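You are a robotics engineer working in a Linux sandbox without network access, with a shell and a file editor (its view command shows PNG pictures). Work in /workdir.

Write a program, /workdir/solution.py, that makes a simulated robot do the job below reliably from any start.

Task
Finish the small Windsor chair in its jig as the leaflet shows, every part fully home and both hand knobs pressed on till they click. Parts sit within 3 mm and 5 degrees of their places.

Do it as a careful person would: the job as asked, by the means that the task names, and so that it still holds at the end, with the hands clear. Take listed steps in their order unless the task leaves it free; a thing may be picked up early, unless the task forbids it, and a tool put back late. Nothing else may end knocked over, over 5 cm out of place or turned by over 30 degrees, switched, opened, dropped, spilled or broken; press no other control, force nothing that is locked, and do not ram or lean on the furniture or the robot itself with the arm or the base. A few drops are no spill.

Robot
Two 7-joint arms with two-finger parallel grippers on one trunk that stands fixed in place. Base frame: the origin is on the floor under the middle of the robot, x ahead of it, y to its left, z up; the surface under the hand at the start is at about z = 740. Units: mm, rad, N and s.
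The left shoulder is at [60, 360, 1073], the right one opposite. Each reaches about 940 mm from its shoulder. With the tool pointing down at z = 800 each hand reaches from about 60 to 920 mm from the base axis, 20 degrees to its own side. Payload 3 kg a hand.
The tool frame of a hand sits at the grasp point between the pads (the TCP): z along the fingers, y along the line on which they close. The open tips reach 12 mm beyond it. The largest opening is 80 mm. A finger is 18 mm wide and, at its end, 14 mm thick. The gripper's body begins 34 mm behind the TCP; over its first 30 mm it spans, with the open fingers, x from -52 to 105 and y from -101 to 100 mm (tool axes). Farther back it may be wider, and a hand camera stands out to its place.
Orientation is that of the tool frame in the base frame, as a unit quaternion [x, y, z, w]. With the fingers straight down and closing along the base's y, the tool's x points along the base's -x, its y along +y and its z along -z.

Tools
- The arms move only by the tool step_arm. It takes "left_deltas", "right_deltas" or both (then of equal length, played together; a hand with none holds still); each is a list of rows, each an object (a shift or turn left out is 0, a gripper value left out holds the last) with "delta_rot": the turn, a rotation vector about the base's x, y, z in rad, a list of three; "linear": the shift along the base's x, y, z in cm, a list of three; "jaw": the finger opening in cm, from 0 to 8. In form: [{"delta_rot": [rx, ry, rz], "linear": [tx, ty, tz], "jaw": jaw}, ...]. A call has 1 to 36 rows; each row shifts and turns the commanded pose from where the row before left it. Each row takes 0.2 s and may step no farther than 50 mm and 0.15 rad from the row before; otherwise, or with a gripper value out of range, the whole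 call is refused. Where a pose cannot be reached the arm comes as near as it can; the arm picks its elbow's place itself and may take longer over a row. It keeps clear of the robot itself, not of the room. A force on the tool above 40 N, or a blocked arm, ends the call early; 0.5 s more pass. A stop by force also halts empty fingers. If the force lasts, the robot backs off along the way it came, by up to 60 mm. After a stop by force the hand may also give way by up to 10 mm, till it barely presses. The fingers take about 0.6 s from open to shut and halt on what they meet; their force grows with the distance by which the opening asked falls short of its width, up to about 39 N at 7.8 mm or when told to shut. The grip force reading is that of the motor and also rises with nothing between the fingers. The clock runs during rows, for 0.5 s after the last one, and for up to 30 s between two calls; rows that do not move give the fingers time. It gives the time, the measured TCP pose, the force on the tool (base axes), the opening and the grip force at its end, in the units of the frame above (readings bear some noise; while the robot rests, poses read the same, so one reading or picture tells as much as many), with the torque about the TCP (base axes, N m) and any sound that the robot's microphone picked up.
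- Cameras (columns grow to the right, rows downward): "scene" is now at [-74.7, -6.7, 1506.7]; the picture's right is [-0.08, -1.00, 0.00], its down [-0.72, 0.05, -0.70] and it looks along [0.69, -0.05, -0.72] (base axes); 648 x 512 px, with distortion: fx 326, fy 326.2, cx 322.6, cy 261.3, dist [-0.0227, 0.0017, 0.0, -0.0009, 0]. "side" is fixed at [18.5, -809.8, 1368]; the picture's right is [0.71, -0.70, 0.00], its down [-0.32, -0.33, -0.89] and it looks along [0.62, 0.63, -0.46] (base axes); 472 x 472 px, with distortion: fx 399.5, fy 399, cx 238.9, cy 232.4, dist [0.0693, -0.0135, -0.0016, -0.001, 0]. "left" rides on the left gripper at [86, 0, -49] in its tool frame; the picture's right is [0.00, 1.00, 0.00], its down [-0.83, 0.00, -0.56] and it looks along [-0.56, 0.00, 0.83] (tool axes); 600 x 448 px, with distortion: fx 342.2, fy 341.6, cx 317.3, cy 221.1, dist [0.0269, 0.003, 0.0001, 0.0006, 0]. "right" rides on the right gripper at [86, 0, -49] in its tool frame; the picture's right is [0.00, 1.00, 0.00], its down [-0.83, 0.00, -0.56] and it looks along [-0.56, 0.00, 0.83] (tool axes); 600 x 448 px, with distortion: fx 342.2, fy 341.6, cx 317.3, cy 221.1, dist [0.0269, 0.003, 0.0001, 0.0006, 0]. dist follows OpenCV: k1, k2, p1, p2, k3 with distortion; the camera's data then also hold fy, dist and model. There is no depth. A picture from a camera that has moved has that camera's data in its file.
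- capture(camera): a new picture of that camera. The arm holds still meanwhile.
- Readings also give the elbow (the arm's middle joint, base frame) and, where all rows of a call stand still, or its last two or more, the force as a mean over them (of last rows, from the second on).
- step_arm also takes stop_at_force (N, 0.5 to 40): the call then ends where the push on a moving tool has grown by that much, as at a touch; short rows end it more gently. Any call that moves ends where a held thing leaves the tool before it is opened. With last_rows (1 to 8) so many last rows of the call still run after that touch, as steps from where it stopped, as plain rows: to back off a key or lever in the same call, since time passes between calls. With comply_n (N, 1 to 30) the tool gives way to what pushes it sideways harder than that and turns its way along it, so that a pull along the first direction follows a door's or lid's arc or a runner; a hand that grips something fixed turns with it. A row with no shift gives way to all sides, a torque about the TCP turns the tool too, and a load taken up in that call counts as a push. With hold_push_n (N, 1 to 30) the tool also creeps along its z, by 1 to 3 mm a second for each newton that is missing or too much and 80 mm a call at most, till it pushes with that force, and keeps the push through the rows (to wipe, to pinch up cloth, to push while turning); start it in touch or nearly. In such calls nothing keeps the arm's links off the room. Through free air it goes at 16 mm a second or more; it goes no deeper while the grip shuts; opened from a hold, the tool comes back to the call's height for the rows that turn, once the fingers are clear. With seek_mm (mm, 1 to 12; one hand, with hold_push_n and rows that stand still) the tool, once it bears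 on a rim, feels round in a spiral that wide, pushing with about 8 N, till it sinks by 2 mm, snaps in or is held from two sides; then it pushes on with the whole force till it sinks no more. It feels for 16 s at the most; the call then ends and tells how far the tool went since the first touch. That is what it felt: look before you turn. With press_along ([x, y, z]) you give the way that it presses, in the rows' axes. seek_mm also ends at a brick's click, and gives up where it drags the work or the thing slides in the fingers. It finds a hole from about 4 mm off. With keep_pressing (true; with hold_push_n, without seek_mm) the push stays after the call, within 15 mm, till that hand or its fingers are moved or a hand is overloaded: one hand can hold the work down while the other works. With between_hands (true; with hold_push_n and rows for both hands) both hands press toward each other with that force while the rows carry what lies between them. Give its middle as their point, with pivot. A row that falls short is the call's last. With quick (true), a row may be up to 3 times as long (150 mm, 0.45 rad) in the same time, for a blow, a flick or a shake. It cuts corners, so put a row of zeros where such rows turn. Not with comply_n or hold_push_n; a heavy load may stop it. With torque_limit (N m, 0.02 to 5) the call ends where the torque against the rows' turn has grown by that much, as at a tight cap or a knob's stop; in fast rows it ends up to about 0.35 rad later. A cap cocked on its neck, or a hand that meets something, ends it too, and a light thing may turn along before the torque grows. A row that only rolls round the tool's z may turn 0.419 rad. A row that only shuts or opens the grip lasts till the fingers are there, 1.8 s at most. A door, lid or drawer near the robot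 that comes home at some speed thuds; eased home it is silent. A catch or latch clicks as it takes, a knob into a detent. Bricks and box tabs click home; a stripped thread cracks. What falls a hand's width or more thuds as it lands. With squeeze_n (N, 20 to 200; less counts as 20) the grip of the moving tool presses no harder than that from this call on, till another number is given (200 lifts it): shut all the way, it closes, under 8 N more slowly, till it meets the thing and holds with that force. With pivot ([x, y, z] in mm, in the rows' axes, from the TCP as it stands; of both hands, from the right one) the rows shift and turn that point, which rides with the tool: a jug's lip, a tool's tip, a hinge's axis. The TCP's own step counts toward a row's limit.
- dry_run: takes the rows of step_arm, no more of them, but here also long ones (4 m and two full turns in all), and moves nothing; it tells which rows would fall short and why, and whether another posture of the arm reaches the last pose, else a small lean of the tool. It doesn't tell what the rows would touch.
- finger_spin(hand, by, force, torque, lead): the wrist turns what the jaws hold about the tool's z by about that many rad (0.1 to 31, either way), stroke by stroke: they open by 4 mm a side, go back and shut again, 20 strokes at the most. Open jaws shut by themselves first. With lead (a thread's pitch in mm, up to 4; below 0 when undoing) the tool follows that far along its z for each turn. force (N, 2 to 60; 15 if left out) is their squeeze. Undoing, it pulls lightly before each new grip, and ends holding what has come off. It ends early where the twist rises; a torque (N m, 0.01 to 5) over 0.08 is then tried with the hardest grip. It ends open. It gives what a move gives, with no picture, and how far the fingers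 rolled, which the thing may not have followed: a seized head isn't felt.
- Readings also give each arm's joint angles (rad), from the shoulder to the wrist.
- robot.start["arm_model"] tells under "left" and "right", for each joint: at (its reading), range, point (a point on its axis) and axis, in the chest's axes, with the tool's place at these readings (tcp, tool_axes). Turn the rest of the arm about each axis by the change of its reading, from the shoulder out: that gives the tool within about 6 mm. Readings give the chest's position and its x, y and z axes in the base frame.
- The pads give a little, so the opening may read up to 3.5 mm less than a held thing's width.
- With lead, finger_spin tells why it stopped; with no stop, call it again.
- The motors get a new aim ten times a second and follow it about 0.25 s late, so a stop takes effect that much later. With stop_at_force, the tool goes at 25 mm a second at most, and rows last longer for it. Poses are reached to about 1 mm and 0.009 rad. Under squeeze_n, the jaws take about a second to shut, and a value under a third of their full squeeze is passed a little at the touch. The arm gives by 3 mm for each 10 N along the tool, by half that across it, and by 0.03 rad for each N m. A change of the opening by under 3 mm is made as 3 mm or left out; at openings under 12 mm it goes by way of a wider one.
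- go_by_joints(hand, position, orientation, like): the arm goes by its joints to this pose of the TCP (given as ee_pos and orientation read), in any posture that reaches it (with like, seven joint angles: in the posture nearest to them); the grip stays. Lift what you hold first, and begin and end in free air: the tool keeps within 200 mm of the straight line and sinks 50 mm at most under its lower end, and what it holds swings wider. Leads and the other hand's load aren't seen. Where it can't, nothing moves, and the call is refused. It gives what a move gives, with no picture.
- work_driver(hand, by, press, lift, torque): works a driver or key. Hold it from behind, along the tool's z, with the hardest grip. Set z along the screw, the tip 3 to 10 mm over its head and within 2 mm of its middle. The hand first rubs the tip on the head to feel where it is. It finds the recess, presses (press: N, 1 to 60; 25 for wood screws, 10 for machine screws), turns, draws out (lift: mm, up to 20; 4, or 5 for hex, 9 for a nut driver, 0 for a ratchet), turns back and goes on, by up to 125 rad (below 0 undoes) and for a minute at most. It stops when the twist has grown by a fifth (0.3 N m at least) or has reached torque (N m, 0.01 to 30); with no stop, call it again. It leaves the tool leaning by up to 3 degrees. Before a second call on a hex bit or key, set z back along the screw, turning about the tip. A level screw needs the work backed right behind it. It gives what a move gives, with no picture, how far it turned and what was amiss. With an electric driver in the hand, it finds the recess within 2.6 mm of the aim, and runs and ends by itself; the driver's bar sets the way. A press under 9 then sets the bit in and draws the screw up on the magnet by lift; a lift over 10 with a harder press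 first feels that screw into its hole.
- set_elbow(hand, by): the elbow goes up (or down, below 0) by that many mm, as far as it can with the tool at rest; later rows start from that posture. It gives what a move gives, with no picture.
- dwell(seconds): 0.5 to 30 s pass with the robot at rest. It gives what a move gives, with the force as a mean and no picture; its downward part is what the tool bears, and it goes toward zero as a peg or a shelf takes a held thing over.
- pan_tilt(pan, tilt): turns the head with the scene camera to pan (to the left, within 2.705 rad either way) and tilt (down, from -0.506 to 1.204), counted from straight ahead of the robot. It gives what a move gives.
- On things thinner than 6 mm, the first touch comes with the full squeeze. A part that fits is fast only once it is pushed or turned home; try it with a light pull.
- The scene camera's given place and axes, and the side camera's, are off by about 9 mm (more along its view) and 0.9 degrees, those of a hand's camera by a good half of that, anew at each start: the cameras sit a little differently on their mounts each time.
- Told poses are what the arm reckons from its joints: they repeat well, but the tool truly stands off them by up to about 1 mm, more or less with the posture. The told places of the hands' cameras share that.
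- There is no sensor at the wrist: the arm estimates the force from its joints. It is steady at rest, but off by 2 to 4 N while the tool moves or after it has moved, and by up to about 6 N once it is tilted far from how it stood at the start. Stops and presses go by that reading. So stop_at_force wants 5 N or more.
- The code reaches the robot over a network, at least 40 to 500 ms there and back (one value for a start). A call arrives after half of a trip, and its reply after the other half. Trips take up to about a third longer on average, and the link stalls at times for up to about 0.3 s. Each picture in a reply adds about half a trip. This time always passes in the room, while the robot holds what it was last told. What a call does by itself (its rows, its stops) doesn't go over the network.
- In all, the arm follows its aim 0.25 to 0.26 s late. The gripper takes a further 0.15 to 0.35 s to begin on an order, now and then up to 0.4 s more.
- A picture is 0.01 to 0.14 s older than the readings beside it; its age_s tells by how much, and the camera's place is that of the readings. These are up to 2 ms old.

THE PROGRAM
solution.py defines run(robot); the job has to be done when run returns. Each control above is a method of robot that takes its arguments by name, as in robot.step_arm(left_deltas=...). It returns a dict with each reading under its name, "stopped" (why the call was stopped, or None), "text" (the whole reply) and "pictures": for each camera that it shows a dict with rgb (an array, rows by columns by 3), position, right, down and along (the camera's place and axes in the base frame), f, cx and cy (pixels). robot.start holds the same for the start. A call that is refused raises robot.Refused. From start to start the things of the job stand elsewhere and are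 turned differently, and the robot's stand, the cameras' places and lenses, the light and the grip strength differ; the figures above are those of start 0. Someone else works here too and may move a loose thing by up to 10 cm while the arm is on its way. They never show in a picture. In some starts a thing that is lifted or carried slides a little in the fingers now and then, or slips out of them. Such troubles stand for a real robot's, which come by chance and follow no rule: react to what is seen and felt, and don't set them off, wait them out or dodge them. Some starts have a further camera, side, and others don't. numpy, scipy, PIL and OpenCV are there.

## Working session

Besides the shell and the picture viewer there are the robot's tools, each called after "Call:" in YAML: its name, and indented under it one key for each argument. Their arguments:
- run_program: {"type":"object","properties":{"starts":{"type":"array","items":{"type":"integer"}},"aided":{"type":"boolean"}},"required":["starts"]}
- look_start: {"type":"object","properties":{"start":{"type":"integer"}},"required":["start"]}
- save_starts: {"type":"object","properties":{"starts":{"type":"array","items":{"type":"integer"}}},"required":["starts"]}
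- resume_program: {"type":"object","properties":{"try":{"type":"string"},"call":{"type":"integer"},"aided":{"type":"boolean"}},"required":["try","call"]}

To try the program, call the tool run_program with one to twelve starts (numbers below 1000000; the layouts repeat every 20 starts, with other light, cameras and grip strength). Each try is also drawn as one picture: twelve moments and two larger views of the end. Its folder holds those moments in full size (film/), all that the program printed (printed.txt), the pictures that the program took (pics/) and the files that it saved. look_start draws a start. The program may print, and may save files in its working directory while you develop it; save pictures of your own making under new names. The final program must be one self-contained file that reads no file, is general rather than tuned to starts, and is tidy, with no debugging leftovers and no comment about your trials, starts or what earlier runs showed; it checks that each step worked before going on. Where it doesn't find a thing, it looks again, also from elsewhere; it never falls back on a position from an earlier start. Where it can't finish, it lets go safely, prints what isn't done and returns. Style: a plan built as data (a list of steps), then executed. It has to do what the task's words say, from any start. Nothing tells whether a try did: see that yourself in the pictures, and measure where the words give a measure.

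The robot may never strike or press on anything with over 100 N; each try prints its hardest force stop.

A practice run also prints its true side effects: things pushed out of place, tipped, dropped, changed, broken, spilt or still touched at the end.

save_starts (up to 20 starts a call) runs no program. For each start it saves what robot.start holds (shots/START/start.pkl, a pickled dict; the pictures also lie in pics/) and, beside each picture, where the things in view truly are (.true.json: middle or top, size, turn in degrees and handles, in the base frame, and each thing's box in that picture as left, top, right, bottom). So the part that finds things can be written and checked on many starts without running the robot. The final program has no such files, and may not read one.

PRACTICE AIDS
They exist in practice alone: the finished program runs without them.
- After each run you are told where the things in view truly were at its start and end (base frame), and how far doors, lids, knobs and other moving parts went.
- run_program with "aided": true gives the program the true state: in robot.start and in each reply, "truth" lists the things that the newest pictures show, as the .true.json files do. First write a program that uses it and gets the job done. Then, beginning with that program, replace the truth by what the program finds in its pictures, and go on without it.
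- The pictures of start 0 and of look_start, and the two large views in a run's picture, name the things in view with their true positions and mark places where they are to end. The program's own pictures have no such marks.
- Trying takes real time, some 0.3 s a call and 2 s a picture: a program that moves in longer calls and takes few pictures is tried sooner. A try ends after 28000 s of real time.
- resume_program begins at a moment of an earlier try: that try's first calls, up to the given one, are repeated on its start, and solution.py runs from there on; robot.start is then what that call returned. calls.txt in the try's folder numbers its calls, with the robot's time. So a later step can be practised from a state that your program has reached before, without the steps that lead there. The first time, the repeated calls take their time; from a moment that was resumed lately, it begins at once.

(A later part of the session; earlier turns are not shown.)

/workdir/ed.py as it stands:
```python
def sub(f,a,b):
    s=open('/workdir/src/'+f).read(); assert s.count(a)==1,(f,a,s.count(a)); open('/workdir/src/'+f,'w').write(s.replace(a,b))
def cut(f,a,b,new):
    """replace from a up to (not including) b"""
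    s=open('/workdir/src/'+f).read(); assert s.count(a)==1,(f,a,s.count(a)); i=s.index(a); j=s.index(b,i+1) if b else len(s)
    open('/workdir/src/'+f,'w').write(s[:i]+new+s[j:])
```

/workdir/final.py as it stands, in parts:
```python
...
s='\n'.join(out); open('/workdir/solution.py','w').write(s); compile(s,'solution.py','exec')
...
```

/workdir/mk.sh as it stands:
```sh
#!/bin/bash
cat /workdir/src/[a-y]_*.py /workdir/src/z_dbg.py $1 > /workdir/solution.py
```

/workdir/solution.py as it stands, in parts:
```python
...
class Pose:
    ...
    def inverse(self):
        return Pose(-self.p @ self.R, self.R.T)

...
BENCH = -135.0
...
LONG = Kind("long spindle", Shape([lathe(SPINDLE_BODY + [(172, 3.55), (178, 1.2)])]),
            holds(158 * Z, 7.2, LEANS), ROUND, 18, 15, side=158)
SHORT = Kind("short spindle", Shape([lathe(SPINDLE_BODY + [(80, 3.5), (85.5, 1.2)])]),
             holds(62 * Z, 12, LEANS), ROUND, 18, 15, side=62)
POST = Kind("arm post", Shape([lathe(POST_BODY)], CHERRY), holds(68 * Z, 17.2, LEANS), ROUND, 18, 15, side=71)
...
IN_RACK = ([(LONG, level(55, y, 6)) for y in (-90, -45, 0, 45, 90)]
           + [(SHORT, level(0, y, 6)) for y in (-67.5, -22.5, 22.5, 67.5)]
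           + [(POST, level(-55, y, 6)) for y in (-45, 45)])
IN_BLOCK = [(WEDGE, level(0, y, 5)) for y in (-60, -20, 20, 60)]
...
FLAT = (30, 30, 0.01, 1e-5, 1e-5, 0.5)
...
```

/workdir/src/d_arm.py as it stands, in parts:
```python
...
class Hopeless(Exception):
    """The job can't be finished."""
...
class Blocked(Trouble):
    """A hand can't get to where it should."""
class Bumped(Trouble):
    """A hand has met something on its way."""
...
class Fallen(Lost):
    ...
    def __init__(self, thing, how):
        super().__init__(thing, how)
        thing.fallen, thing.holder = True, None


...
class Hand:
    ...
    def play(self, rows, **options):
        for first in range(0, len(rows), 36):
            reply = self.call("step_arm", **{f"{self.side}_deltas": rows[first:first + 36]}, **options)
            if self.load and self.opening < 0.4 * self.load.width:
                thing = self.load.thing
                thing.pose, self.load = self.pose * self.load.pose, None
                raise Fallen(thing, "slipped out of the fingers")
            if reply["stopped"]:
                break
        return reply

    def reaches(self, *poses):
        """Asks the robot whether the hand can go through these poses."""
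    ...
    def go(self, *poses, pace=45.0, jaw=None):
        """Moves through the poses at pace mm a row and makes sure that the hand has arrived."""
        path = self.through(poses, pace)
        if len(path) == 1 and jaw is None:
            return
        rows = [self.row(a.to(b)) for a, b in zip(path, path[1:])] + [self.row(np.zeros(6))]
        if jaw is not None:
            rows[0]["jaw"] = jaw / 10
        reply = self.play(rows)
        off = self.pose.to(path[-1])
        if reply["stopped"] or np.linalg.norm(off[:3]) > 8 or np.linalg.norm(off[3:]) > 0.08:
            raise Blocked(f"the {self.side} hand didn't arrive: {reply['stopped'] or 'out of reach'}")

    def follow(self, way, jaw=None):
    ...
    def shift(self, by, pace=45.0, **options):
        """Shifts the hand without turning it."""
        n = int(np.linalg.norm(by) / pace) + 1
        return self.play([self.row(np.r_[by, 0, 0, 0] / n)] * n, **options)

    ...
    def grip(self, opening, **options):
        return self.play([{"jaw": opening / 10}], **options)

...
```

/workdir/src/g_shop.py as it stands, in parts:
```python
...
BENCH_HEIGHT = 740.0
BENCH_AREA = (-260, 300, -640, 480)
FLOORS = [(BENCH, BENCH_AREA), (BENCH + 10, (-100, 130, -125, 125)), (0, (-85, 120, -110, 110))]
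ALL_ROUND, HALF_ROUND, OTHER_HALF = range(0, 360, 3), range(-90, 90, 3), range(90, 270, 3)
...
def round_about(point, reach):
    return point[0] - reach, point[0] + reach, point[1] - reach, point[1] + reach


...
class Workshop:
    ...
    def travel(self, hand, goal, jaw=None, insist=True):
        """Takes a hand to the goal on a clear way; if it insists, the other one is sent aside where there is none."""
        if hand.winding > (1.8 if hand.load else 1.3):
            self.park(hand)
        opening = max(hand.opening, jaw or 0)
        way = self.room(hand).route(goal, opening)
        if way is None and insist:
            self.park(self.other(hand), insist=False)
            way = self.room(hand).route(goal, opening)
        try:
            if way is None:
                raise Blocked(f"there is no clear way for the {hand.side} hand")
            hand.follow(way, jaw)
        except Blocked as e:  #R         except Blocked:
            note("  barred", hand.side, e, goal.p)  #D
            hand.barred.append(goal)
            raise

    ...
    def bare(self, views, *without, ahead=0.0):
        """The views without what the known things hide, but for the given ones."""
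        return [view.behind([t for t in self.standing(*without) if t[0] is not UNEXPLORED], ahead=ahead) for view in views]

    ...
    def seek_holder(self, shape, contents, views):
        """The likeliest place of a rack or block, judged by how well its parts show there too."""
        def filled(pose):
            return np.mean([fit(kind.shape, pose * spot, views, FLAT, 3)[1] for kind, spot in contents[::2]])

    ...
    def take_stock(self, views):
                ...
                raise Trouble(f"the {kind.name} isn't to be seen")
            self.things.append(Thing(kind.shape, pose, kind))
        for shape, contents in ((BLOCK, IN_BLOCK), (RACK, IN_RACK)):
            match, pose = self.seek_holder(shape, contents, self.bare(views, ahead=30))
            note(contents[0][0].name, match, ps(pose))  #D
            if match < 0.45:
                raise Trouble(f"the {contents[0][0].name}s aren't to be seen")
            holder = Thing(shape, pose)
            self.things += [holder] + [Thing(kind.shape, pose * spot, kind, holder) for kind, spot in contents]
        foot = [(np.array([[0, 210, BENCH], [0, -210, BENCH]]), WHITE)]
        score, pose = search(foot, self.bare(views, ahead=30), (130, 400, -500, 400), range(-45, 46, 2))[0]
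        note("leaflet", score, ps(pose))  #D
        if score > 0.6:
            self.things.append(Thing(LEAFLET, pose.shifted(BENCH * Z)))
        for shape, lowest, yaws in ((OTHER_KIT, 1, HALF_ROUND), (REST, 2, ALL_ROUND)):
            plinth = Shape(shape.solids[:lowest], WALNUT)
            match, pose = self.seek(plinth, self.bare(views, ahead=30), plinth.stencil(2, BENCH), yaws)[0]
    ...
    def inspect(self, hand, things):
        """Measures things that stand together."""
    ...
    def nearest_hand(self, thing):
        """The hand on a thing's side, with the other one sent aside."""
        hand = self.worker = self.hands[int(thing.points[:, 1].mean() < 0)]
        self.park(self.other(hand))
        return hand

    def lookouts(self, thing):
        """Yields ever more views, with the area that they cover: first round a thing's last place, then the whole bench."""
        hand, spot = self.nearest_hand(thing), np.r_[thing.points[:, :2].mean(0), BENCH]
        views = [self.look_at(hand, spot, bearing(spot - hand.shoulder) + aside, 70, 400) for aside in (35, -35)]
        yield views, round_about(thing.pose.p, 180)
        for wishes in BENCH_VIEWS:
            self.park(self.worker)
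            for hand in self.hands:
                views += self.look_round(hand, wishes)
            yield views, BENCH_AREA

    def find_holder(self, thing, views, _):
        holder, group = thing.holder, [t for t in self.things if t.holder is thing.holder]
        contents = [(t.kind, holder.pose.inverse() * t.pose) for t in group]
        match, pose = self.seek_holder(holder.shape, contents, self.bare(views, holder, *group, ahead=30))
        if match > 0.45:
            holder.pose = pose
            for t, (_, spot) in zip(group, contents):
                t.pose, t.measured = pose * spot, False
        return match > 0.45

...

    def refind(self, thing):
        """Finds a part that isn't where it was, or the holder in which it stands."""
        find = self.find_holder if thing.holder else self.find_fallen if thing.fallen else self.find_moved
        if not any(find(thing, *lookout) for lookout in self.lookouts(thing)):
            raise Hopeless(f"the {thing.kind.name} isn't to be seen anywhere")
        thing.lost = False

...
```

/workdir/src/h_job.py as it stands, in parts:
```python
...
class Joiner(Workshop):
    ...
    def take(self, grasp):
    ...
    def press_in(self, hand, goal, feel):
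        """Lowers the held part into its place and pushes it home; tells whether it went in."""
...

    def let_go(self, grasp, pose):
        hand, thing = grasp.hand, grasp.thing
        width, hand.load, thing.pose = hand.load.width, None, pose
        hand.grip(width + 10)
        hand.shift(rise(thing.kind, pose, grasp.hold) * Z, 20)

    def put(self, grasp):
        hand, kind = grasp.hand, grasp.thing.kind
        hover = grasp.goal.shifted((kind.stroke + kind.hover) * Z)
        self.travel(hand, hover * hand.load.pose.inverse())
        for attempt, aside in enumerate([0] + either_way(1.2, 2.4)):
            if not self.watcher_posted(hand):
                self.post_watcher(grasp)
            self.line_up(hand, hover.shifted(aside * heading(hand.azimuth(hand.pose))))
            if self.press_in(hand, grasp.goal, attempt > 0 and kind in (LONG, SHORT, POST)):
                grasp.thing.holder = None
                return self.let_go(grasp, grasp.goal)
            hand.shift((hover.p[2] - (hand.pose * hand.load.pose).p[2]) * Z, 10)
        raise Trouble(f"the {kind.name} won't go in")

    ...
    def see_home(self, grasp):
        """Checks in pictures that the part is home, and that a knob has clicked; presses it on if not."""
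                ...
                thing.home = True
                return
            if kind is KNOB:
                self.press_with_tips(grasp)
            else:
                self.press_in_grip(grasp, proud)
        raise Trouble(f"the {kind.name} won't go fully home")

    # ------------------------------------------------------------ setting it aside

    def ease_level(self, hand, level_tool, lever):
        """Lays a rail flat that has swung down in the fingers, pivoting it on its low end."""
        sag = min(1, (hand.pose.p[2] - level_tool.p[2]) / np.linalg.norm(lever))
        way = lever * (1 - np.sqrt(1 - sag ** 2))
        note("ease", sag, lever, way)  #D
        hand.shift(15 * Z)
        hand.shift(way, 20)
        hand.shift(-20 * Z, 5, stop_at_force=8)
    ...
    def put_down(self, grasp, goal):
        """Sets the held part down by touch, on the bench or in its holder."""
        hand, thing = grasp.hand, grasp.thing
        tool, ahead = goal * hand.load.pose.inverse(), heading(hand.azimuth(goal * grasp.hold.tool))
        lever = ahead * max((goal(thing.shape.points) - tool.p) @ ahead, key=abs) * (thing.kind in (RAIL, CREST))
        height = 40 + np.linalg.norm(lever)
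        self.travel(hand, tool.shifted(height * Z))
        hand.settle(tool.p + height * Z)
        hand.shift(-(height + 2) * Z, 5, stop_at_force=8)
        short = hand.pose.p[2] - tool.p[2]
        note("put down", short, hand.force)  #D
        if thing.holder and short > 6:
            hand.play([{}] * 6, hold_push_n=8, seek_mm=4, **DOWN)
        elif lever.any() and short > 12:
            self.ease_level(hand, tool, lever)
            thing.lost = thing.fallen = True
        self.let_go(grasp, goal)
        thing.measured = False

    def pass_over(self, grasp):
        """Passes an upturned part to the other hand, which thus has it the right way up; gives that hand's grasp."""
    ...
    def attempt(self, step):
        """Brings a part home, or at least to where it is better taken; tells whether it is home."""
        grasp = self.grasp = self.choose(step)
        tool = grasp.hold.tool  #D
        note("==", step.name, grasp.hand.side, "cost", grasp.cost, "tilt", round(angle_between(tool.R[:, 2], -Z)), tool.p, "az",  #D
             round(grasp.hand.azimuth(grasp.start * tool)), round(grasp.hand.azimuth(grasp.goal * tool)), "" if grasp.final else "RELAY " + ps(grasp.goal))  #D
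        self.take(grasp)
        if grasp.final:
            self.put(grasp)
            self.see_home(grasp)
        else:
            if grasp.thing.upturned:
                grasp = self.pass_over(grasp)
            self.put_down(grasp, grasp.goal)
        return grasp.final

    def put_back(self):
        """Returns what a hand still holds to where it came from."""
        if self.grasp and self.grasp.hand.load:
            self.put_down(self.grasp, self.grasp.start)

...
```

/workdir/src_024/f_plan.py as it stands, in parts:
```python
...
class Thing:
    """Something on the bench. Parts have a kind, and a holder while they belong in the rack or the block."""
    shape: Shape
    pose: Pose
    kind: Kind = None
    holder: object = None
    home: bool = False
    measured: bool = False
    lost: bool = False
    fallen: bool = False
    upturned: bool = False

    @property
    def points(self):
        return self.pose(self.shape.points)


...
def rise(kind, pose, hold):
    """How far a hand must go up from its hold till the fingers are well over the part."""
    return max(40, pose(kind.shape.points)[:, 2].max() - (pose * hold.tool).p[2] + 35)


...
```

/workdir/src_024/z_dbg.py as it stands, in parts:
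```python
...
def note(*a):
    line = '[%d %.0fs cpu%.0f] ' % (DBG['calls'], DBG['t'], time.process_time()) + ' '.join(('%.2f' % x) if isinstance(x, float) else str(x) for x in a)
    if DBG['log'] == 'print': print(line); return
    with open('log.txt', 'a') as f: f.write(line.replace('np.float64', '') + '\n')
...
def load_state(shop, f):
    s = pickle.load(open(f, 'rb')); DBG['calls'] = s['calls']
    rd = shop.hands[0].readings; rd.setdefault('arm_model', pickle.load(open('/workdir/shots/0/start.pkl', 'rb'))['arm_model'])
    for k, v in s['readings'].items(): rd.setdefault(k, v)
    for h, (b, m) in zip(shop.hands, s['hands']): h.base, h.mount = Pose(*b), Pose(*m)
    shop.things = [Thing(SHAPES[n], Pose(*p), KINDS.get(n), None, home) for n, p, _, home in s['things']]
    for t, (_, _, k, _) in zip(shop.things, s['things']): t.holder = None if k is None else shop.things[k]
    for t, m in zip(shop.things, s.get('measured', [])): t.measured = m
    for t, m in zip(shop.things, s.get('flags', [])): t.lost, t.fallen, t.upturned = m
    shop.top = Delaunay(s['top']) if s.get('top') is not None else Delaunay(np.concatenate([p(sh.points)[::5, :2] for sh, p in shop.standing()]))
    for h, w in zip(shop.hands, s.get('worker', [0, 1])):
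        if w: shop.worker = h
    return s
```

```bash
cd /workdir && sed -n 15,24p runs/024_start200/log.txt | cut -c1-200; sed -n 84,97p runs/024_start200/log.txt | cut -c1-200
```

```text
[89 88s cpu17] long spindle 0.74 [ 104.3  280.6 -135. ] yaw 26.6 lean [-0.  0.]
[89 88s cpu18] leaflet 0.95 [ 220. -300.    0.] yaw -1.0 lean [0. 0.]
[89 88s cpu20] seek [(0.52, [-55, -525, -135], 0), (0.48, [-54, -507, -135], -1), (0.36, [-54, -489, -135], -1)]
[89 88s cpu21] seek [(0.68, [6, -280, -135], 0), (0.48, [73, 446, -135], 90), (0.43, [-75, 446, -135], 90)]
[89 88s cpu22] seek [(0.78, [-163, -169, -135], -5), (0.77, [-144, -251, -135], 6), (0.41, [-143, -241, -135], 6)]
[89 88s cpu22] STATE 0
[95 112s cpu23] inspect wedge 0.95 [ -91.5  265.9 -130. ] yaw 148.2 lean [ 0. -0.] [-0.18  0.22 -0.  ] ['p092', 'p095']
[95 112s cpu23] inspect wedge 0.98 [-112.6  232.  -130. ] yaw 148.2 lean [ 0. -0.] [-0.22  0.33 -0.  ] ['p092', 'p095']
[95 112s cpu23] inspect wedge 0.98 [-133.6  198.2 -130. ] yaw 147.9 lean [ 0. -0.] [-0.17  0.56  0.  ] ['p092', 'p095']
[95 112s cpu24] inspect wedge 0.98 [-154.7  164.6 -130. ] yaw 148.0 lean [ 0. -0.] [-0.2   0.95  0.  ] ['p092', 'p095']
[188 226s cpu38] seek [(0.46, [-58, -43, -125], -94), (0.45, [-56, -29, -127], -97), (0.37, [-59, -62, -126], 83)]
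[188 226s cpu38] seek [(0.43, [-54, -32, -127], -102), (0.42, [-58, -43, -125], -96), (0.32, [-92, -62, -126], 128)]
[188 226s cpu38] seek [(0.41, [-43, -41, 0], -90), (0.32, [-59, -38, 0], -51), (0.3, [-73, -55, 4], 9)]
[188 226s cpu38] seek [(0.35, [-28, -66, 0], 142), (0.32, [-29, -37, 0], -134), (0.3, [-46, -47, 2], -72)]
[188 226s cpu38] FALLEN close 0.46 [ -57.9  -43.3 -124.9] yaw -93.6 lean [ -5.3 -57. ] ['p185', 'p188']
[199 242s cpu38]   elbow left -45.09 [ 0.26 -0.42  0.32  2.45  0.14  1.09 -0.22] [-5.97 -9.11 -0.43]
[200 243s cpu38]   elbow left -45.09 [ 0.26 -0.42  0.32  2.45  0.14  1.09 -0.22] [-5.97 -9.11 -0.43]
[220 264s cpu41] seek [(0.64, [102, -614, -136], 5), (0.51, [-212, 440, -138], -91), (0.51, [-213, 410, -138], 93)]
[220 264s cpu43] seek [(0.51, [-213, 410, -138], 93), (0.51, [-212, 440, -138], -91), (0.42, [208, -429, -136], 86)]
[220 264s cpu44] seek [(0.49, [-98, 123, -131], 12), (0.44, [128, -88, -126], 79), (0.41, [-70, 125, -128], 5)]
[220 264s cpu45] seek [(0.49, [-69, 126, -131], 170), (0.41, [-18, 120, -132], 171), (0.39, [56, 119, -129], 162)]
[220 264s cpu46] seek [(0.6, [-47, -31, -2], -74), (0.6, [38, 56, -3], -77), (0.51, [31, -56, -1], 66)]
[220 264s cpu47] seek [(0.55, [47, -57, -1], 107), (0.52, [-30, -35, -1], -130), (0.5, [49, 56, -1], -112)]
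[220 264s cpu47] FALLEN? 0.64 [ 102.1 -614.4 -136.2] yaw 4.9 lean [57.1  3.7] ['p116', 'p119', 'p143', 'p146', 'p149', 'p152', 'p157', 'p160', 'p163', 'p166', 'p193', 'p196', 'p201', 'p204', 'p209', '
```

View /workdir/runs/024_start200/film/00_0s.png

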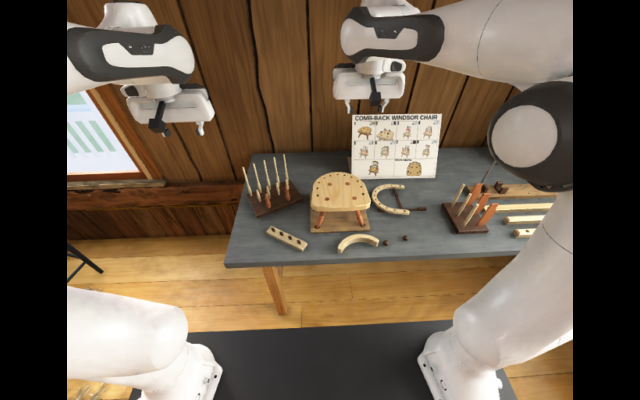

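```bash
cd /workdir && cat > t.py <<'E'
from ed import *
sub('d_arm.py','''        if reply["stopped"] or np.linalg.norm(off[:3]) > 8 or np.linalg.norm(off[3:]) > 0.08:
            raise Blocked(f"the {self.side} hand didn't arrive: {reply['stopped'] or 'out of reach'}")
''','''        if reply["stopped"]:
            raise Bumped(f"the {self.side} hand was {reply['stopped']}")
        if np.linalg.norm(off[:3]) > 8 or np.linalg.norm(off[3:]) > 0.08:
            raise Blocked(f"the {self.side} hand didn't arrive")
''')
sub('d_arm.py','        thing.fallen, thing.holder = True, None\n','        thing.fallen = True\n')
sub('g_shop.py','except Blocked as e:  #R         except Blocked:','except (Blocked, Bumped) as e:  #R         except (Blocked, Bumped):')
sub('f_plan.py','''Parts have a kind, and a holder while they belong in the rack or the block."""''','''Parts have a kind, and a holder and a slot in it while they belong in the rack or the block."""''')
sub('f_plan.py','    holder: object = None\n','    holder: object = None\n    slot: Pose = None\n')
sub('g_shop.py','[Thing(kind.shape, pose * spot, kind, holder) for kind, spot in contents]','[Thing(kind.shape, pose * slot, kind, holder, slot) for kind, slot in contents]')
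sub('g_shop.py','''pose * spot, views, FLAT, 3)[1] for kind, spot in contents[::2]''','''pose * slot, views, FLAT, 3)[1] for kind, slot in contents[::2]''')
cut('g_shop.py','        contents = [(t.kind, holder.pose.inverse() * t.pose)','        return match > 0.45','''        contents = [(t.kind, t.slot) for t in group]
        match, pose = self.seek_holder(holder.shape, contents, self.bare(views, holder, *group, ahead=30))
        if match > 0.45:
            holder.pose = pose
            for t in group:
                t.pose, t.measured = pose * t.slot, False
''')
sub('g_shop.py','BENCH_AREA = (-260, 300, -640, 480)\nFLOORS = [(BENCH, BENCH_AREA),','BENCH_AREA, WORK_AREA = (-320, 300, -640, 480), (-320, 240, -480, 480)\nFLOORS = [(BENCH, WORK_AREA),')
sub('g_shop.py','first round a thing\'s last place, then the whole bench.','first of a thing\'s last place, then of the whole bench.')
sub('g_shop.py','            yield views, BENCH_AREA\n','            yield views, round_about(spot, 300)\n')
cut('g_shop.py','    def refind(self, thing):','        thing.lost = False','''    def find_in_slot(self, thing):
        """Looks whether a part that fell over its holder has dropped back into its slot."""
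        fell_at, thing.pose = thing.pose, thing.holder.pose * thing.slot
        if np.linalg.norm((fell_at.p - thing.pose.p)[:2]) < 25:
            thing.fallen = False
            self.inspect(self.nearest_hand(thing), [thing])
        if not thing.measured:
            thing.pose, thing.holder, thing.fallen = fell_at, None, True
        return thing.measured

    def refind(self, thing):
        """Finds a part that isn't where it was, or the holder in which it stands."""
        if not (thing.fallen and thing.holder and self.find_in_slot(thing)):
            find = self.find_holder if thing.holder else self.find_fallen if thing.fallen else self.find_moved
            if not any(find(thing, *lookout) for lookout in self.lookouts(thing)):
                raise Hopeless(f"the {thing.kind.name} isn't to be seen anywhere")
''')
cut('h_job.py','    def let_go(self, grasp, pose):','    def put(self, grasp):','''    def let_go(self, grasp, pose):
        hand, thing = grasp.hand, grasp.thing
        hand.load, thing.pose = None, pose
        hand.grip(grasp.hold.width + 9)
        hand.shift(rise(thing.kind, pose, grasp.hold) * Z, 20)

''')
cut('h_job.py','''            if self.press_in(hand, grasp.goal, attempt > 0''','''            hand.shift((hover.p[2]''','''            if self.press_in(hand, grasp.goal, attempt > 0 and kind in (LONG, SHORT, POST)):
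                return
''')
cut('h_job.py','''        self.take(grasp)
        if grasp.final:''','''    def put_back(self):''','''        self.take(grasp)
        if grasp.final:
            self.set_in(grasp)
        else:
            if grasp.thing.upturned:
                grasp = self.pass_over(grasp)
            self.put_down(grasp, grasp.goal)
        return grasp.final

''')
sub('h_job.py','''    # ------------------------------------------------------------ setting it aside
''','''    def set_in(self, grasp):
        """Puts the held part in its place and sees it home; one that slips right over its place may be in it, too."""
        thing = grasp.thing
        try:
            self.put(grasp)
        except Fallen:
            if np.linalg.norm((thing.pose.p - grasp.goal.p)[:2]) > 6:
                raise
            note("dropped over its place")  #D
        thing.holder, thing.lost = None, False
        self.let_go(grasp, grasp.goal)
        self.see_home(grasp)

    # ------------------------------------------------------------ setting it aside
''')
sub('z_dbg.py','''    for t, m in zip(shop.things, s.get('measured', []))''','''    for t in shop.things:
        if t.holder: t.slot = min([sl for k, sl in IN_RACK + IN_BLOCK if k is t.kind], key=lambda sl: np.linalg.norm((t.holder.pose * sl).p - t.pose.p))
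    for t, m in zip(shop.things, s.get('measured', []))''')
E
python t.py && sed -i "s/m=re.search(r'== (\\\\D+) \\\\d',l)/m=re.search(r'== ([a-z ]+?)( \\\\d of \\\\d)? (left|right) ',l)/" stats.py && grep -n "m=re" stats.py && python final.py && ./mk.sh x6.py && python -c "import ast;ast.parse(open('solution.py').read())"
```

```text
6:        m=re.search(r'== ([a-z ]+?)( \d of \d)? (left|right) ',l)
1836 lines; longest 130
once: ['run', 'numpy', '__post_init__', '__mul__', '__call__']
dbg: []
```

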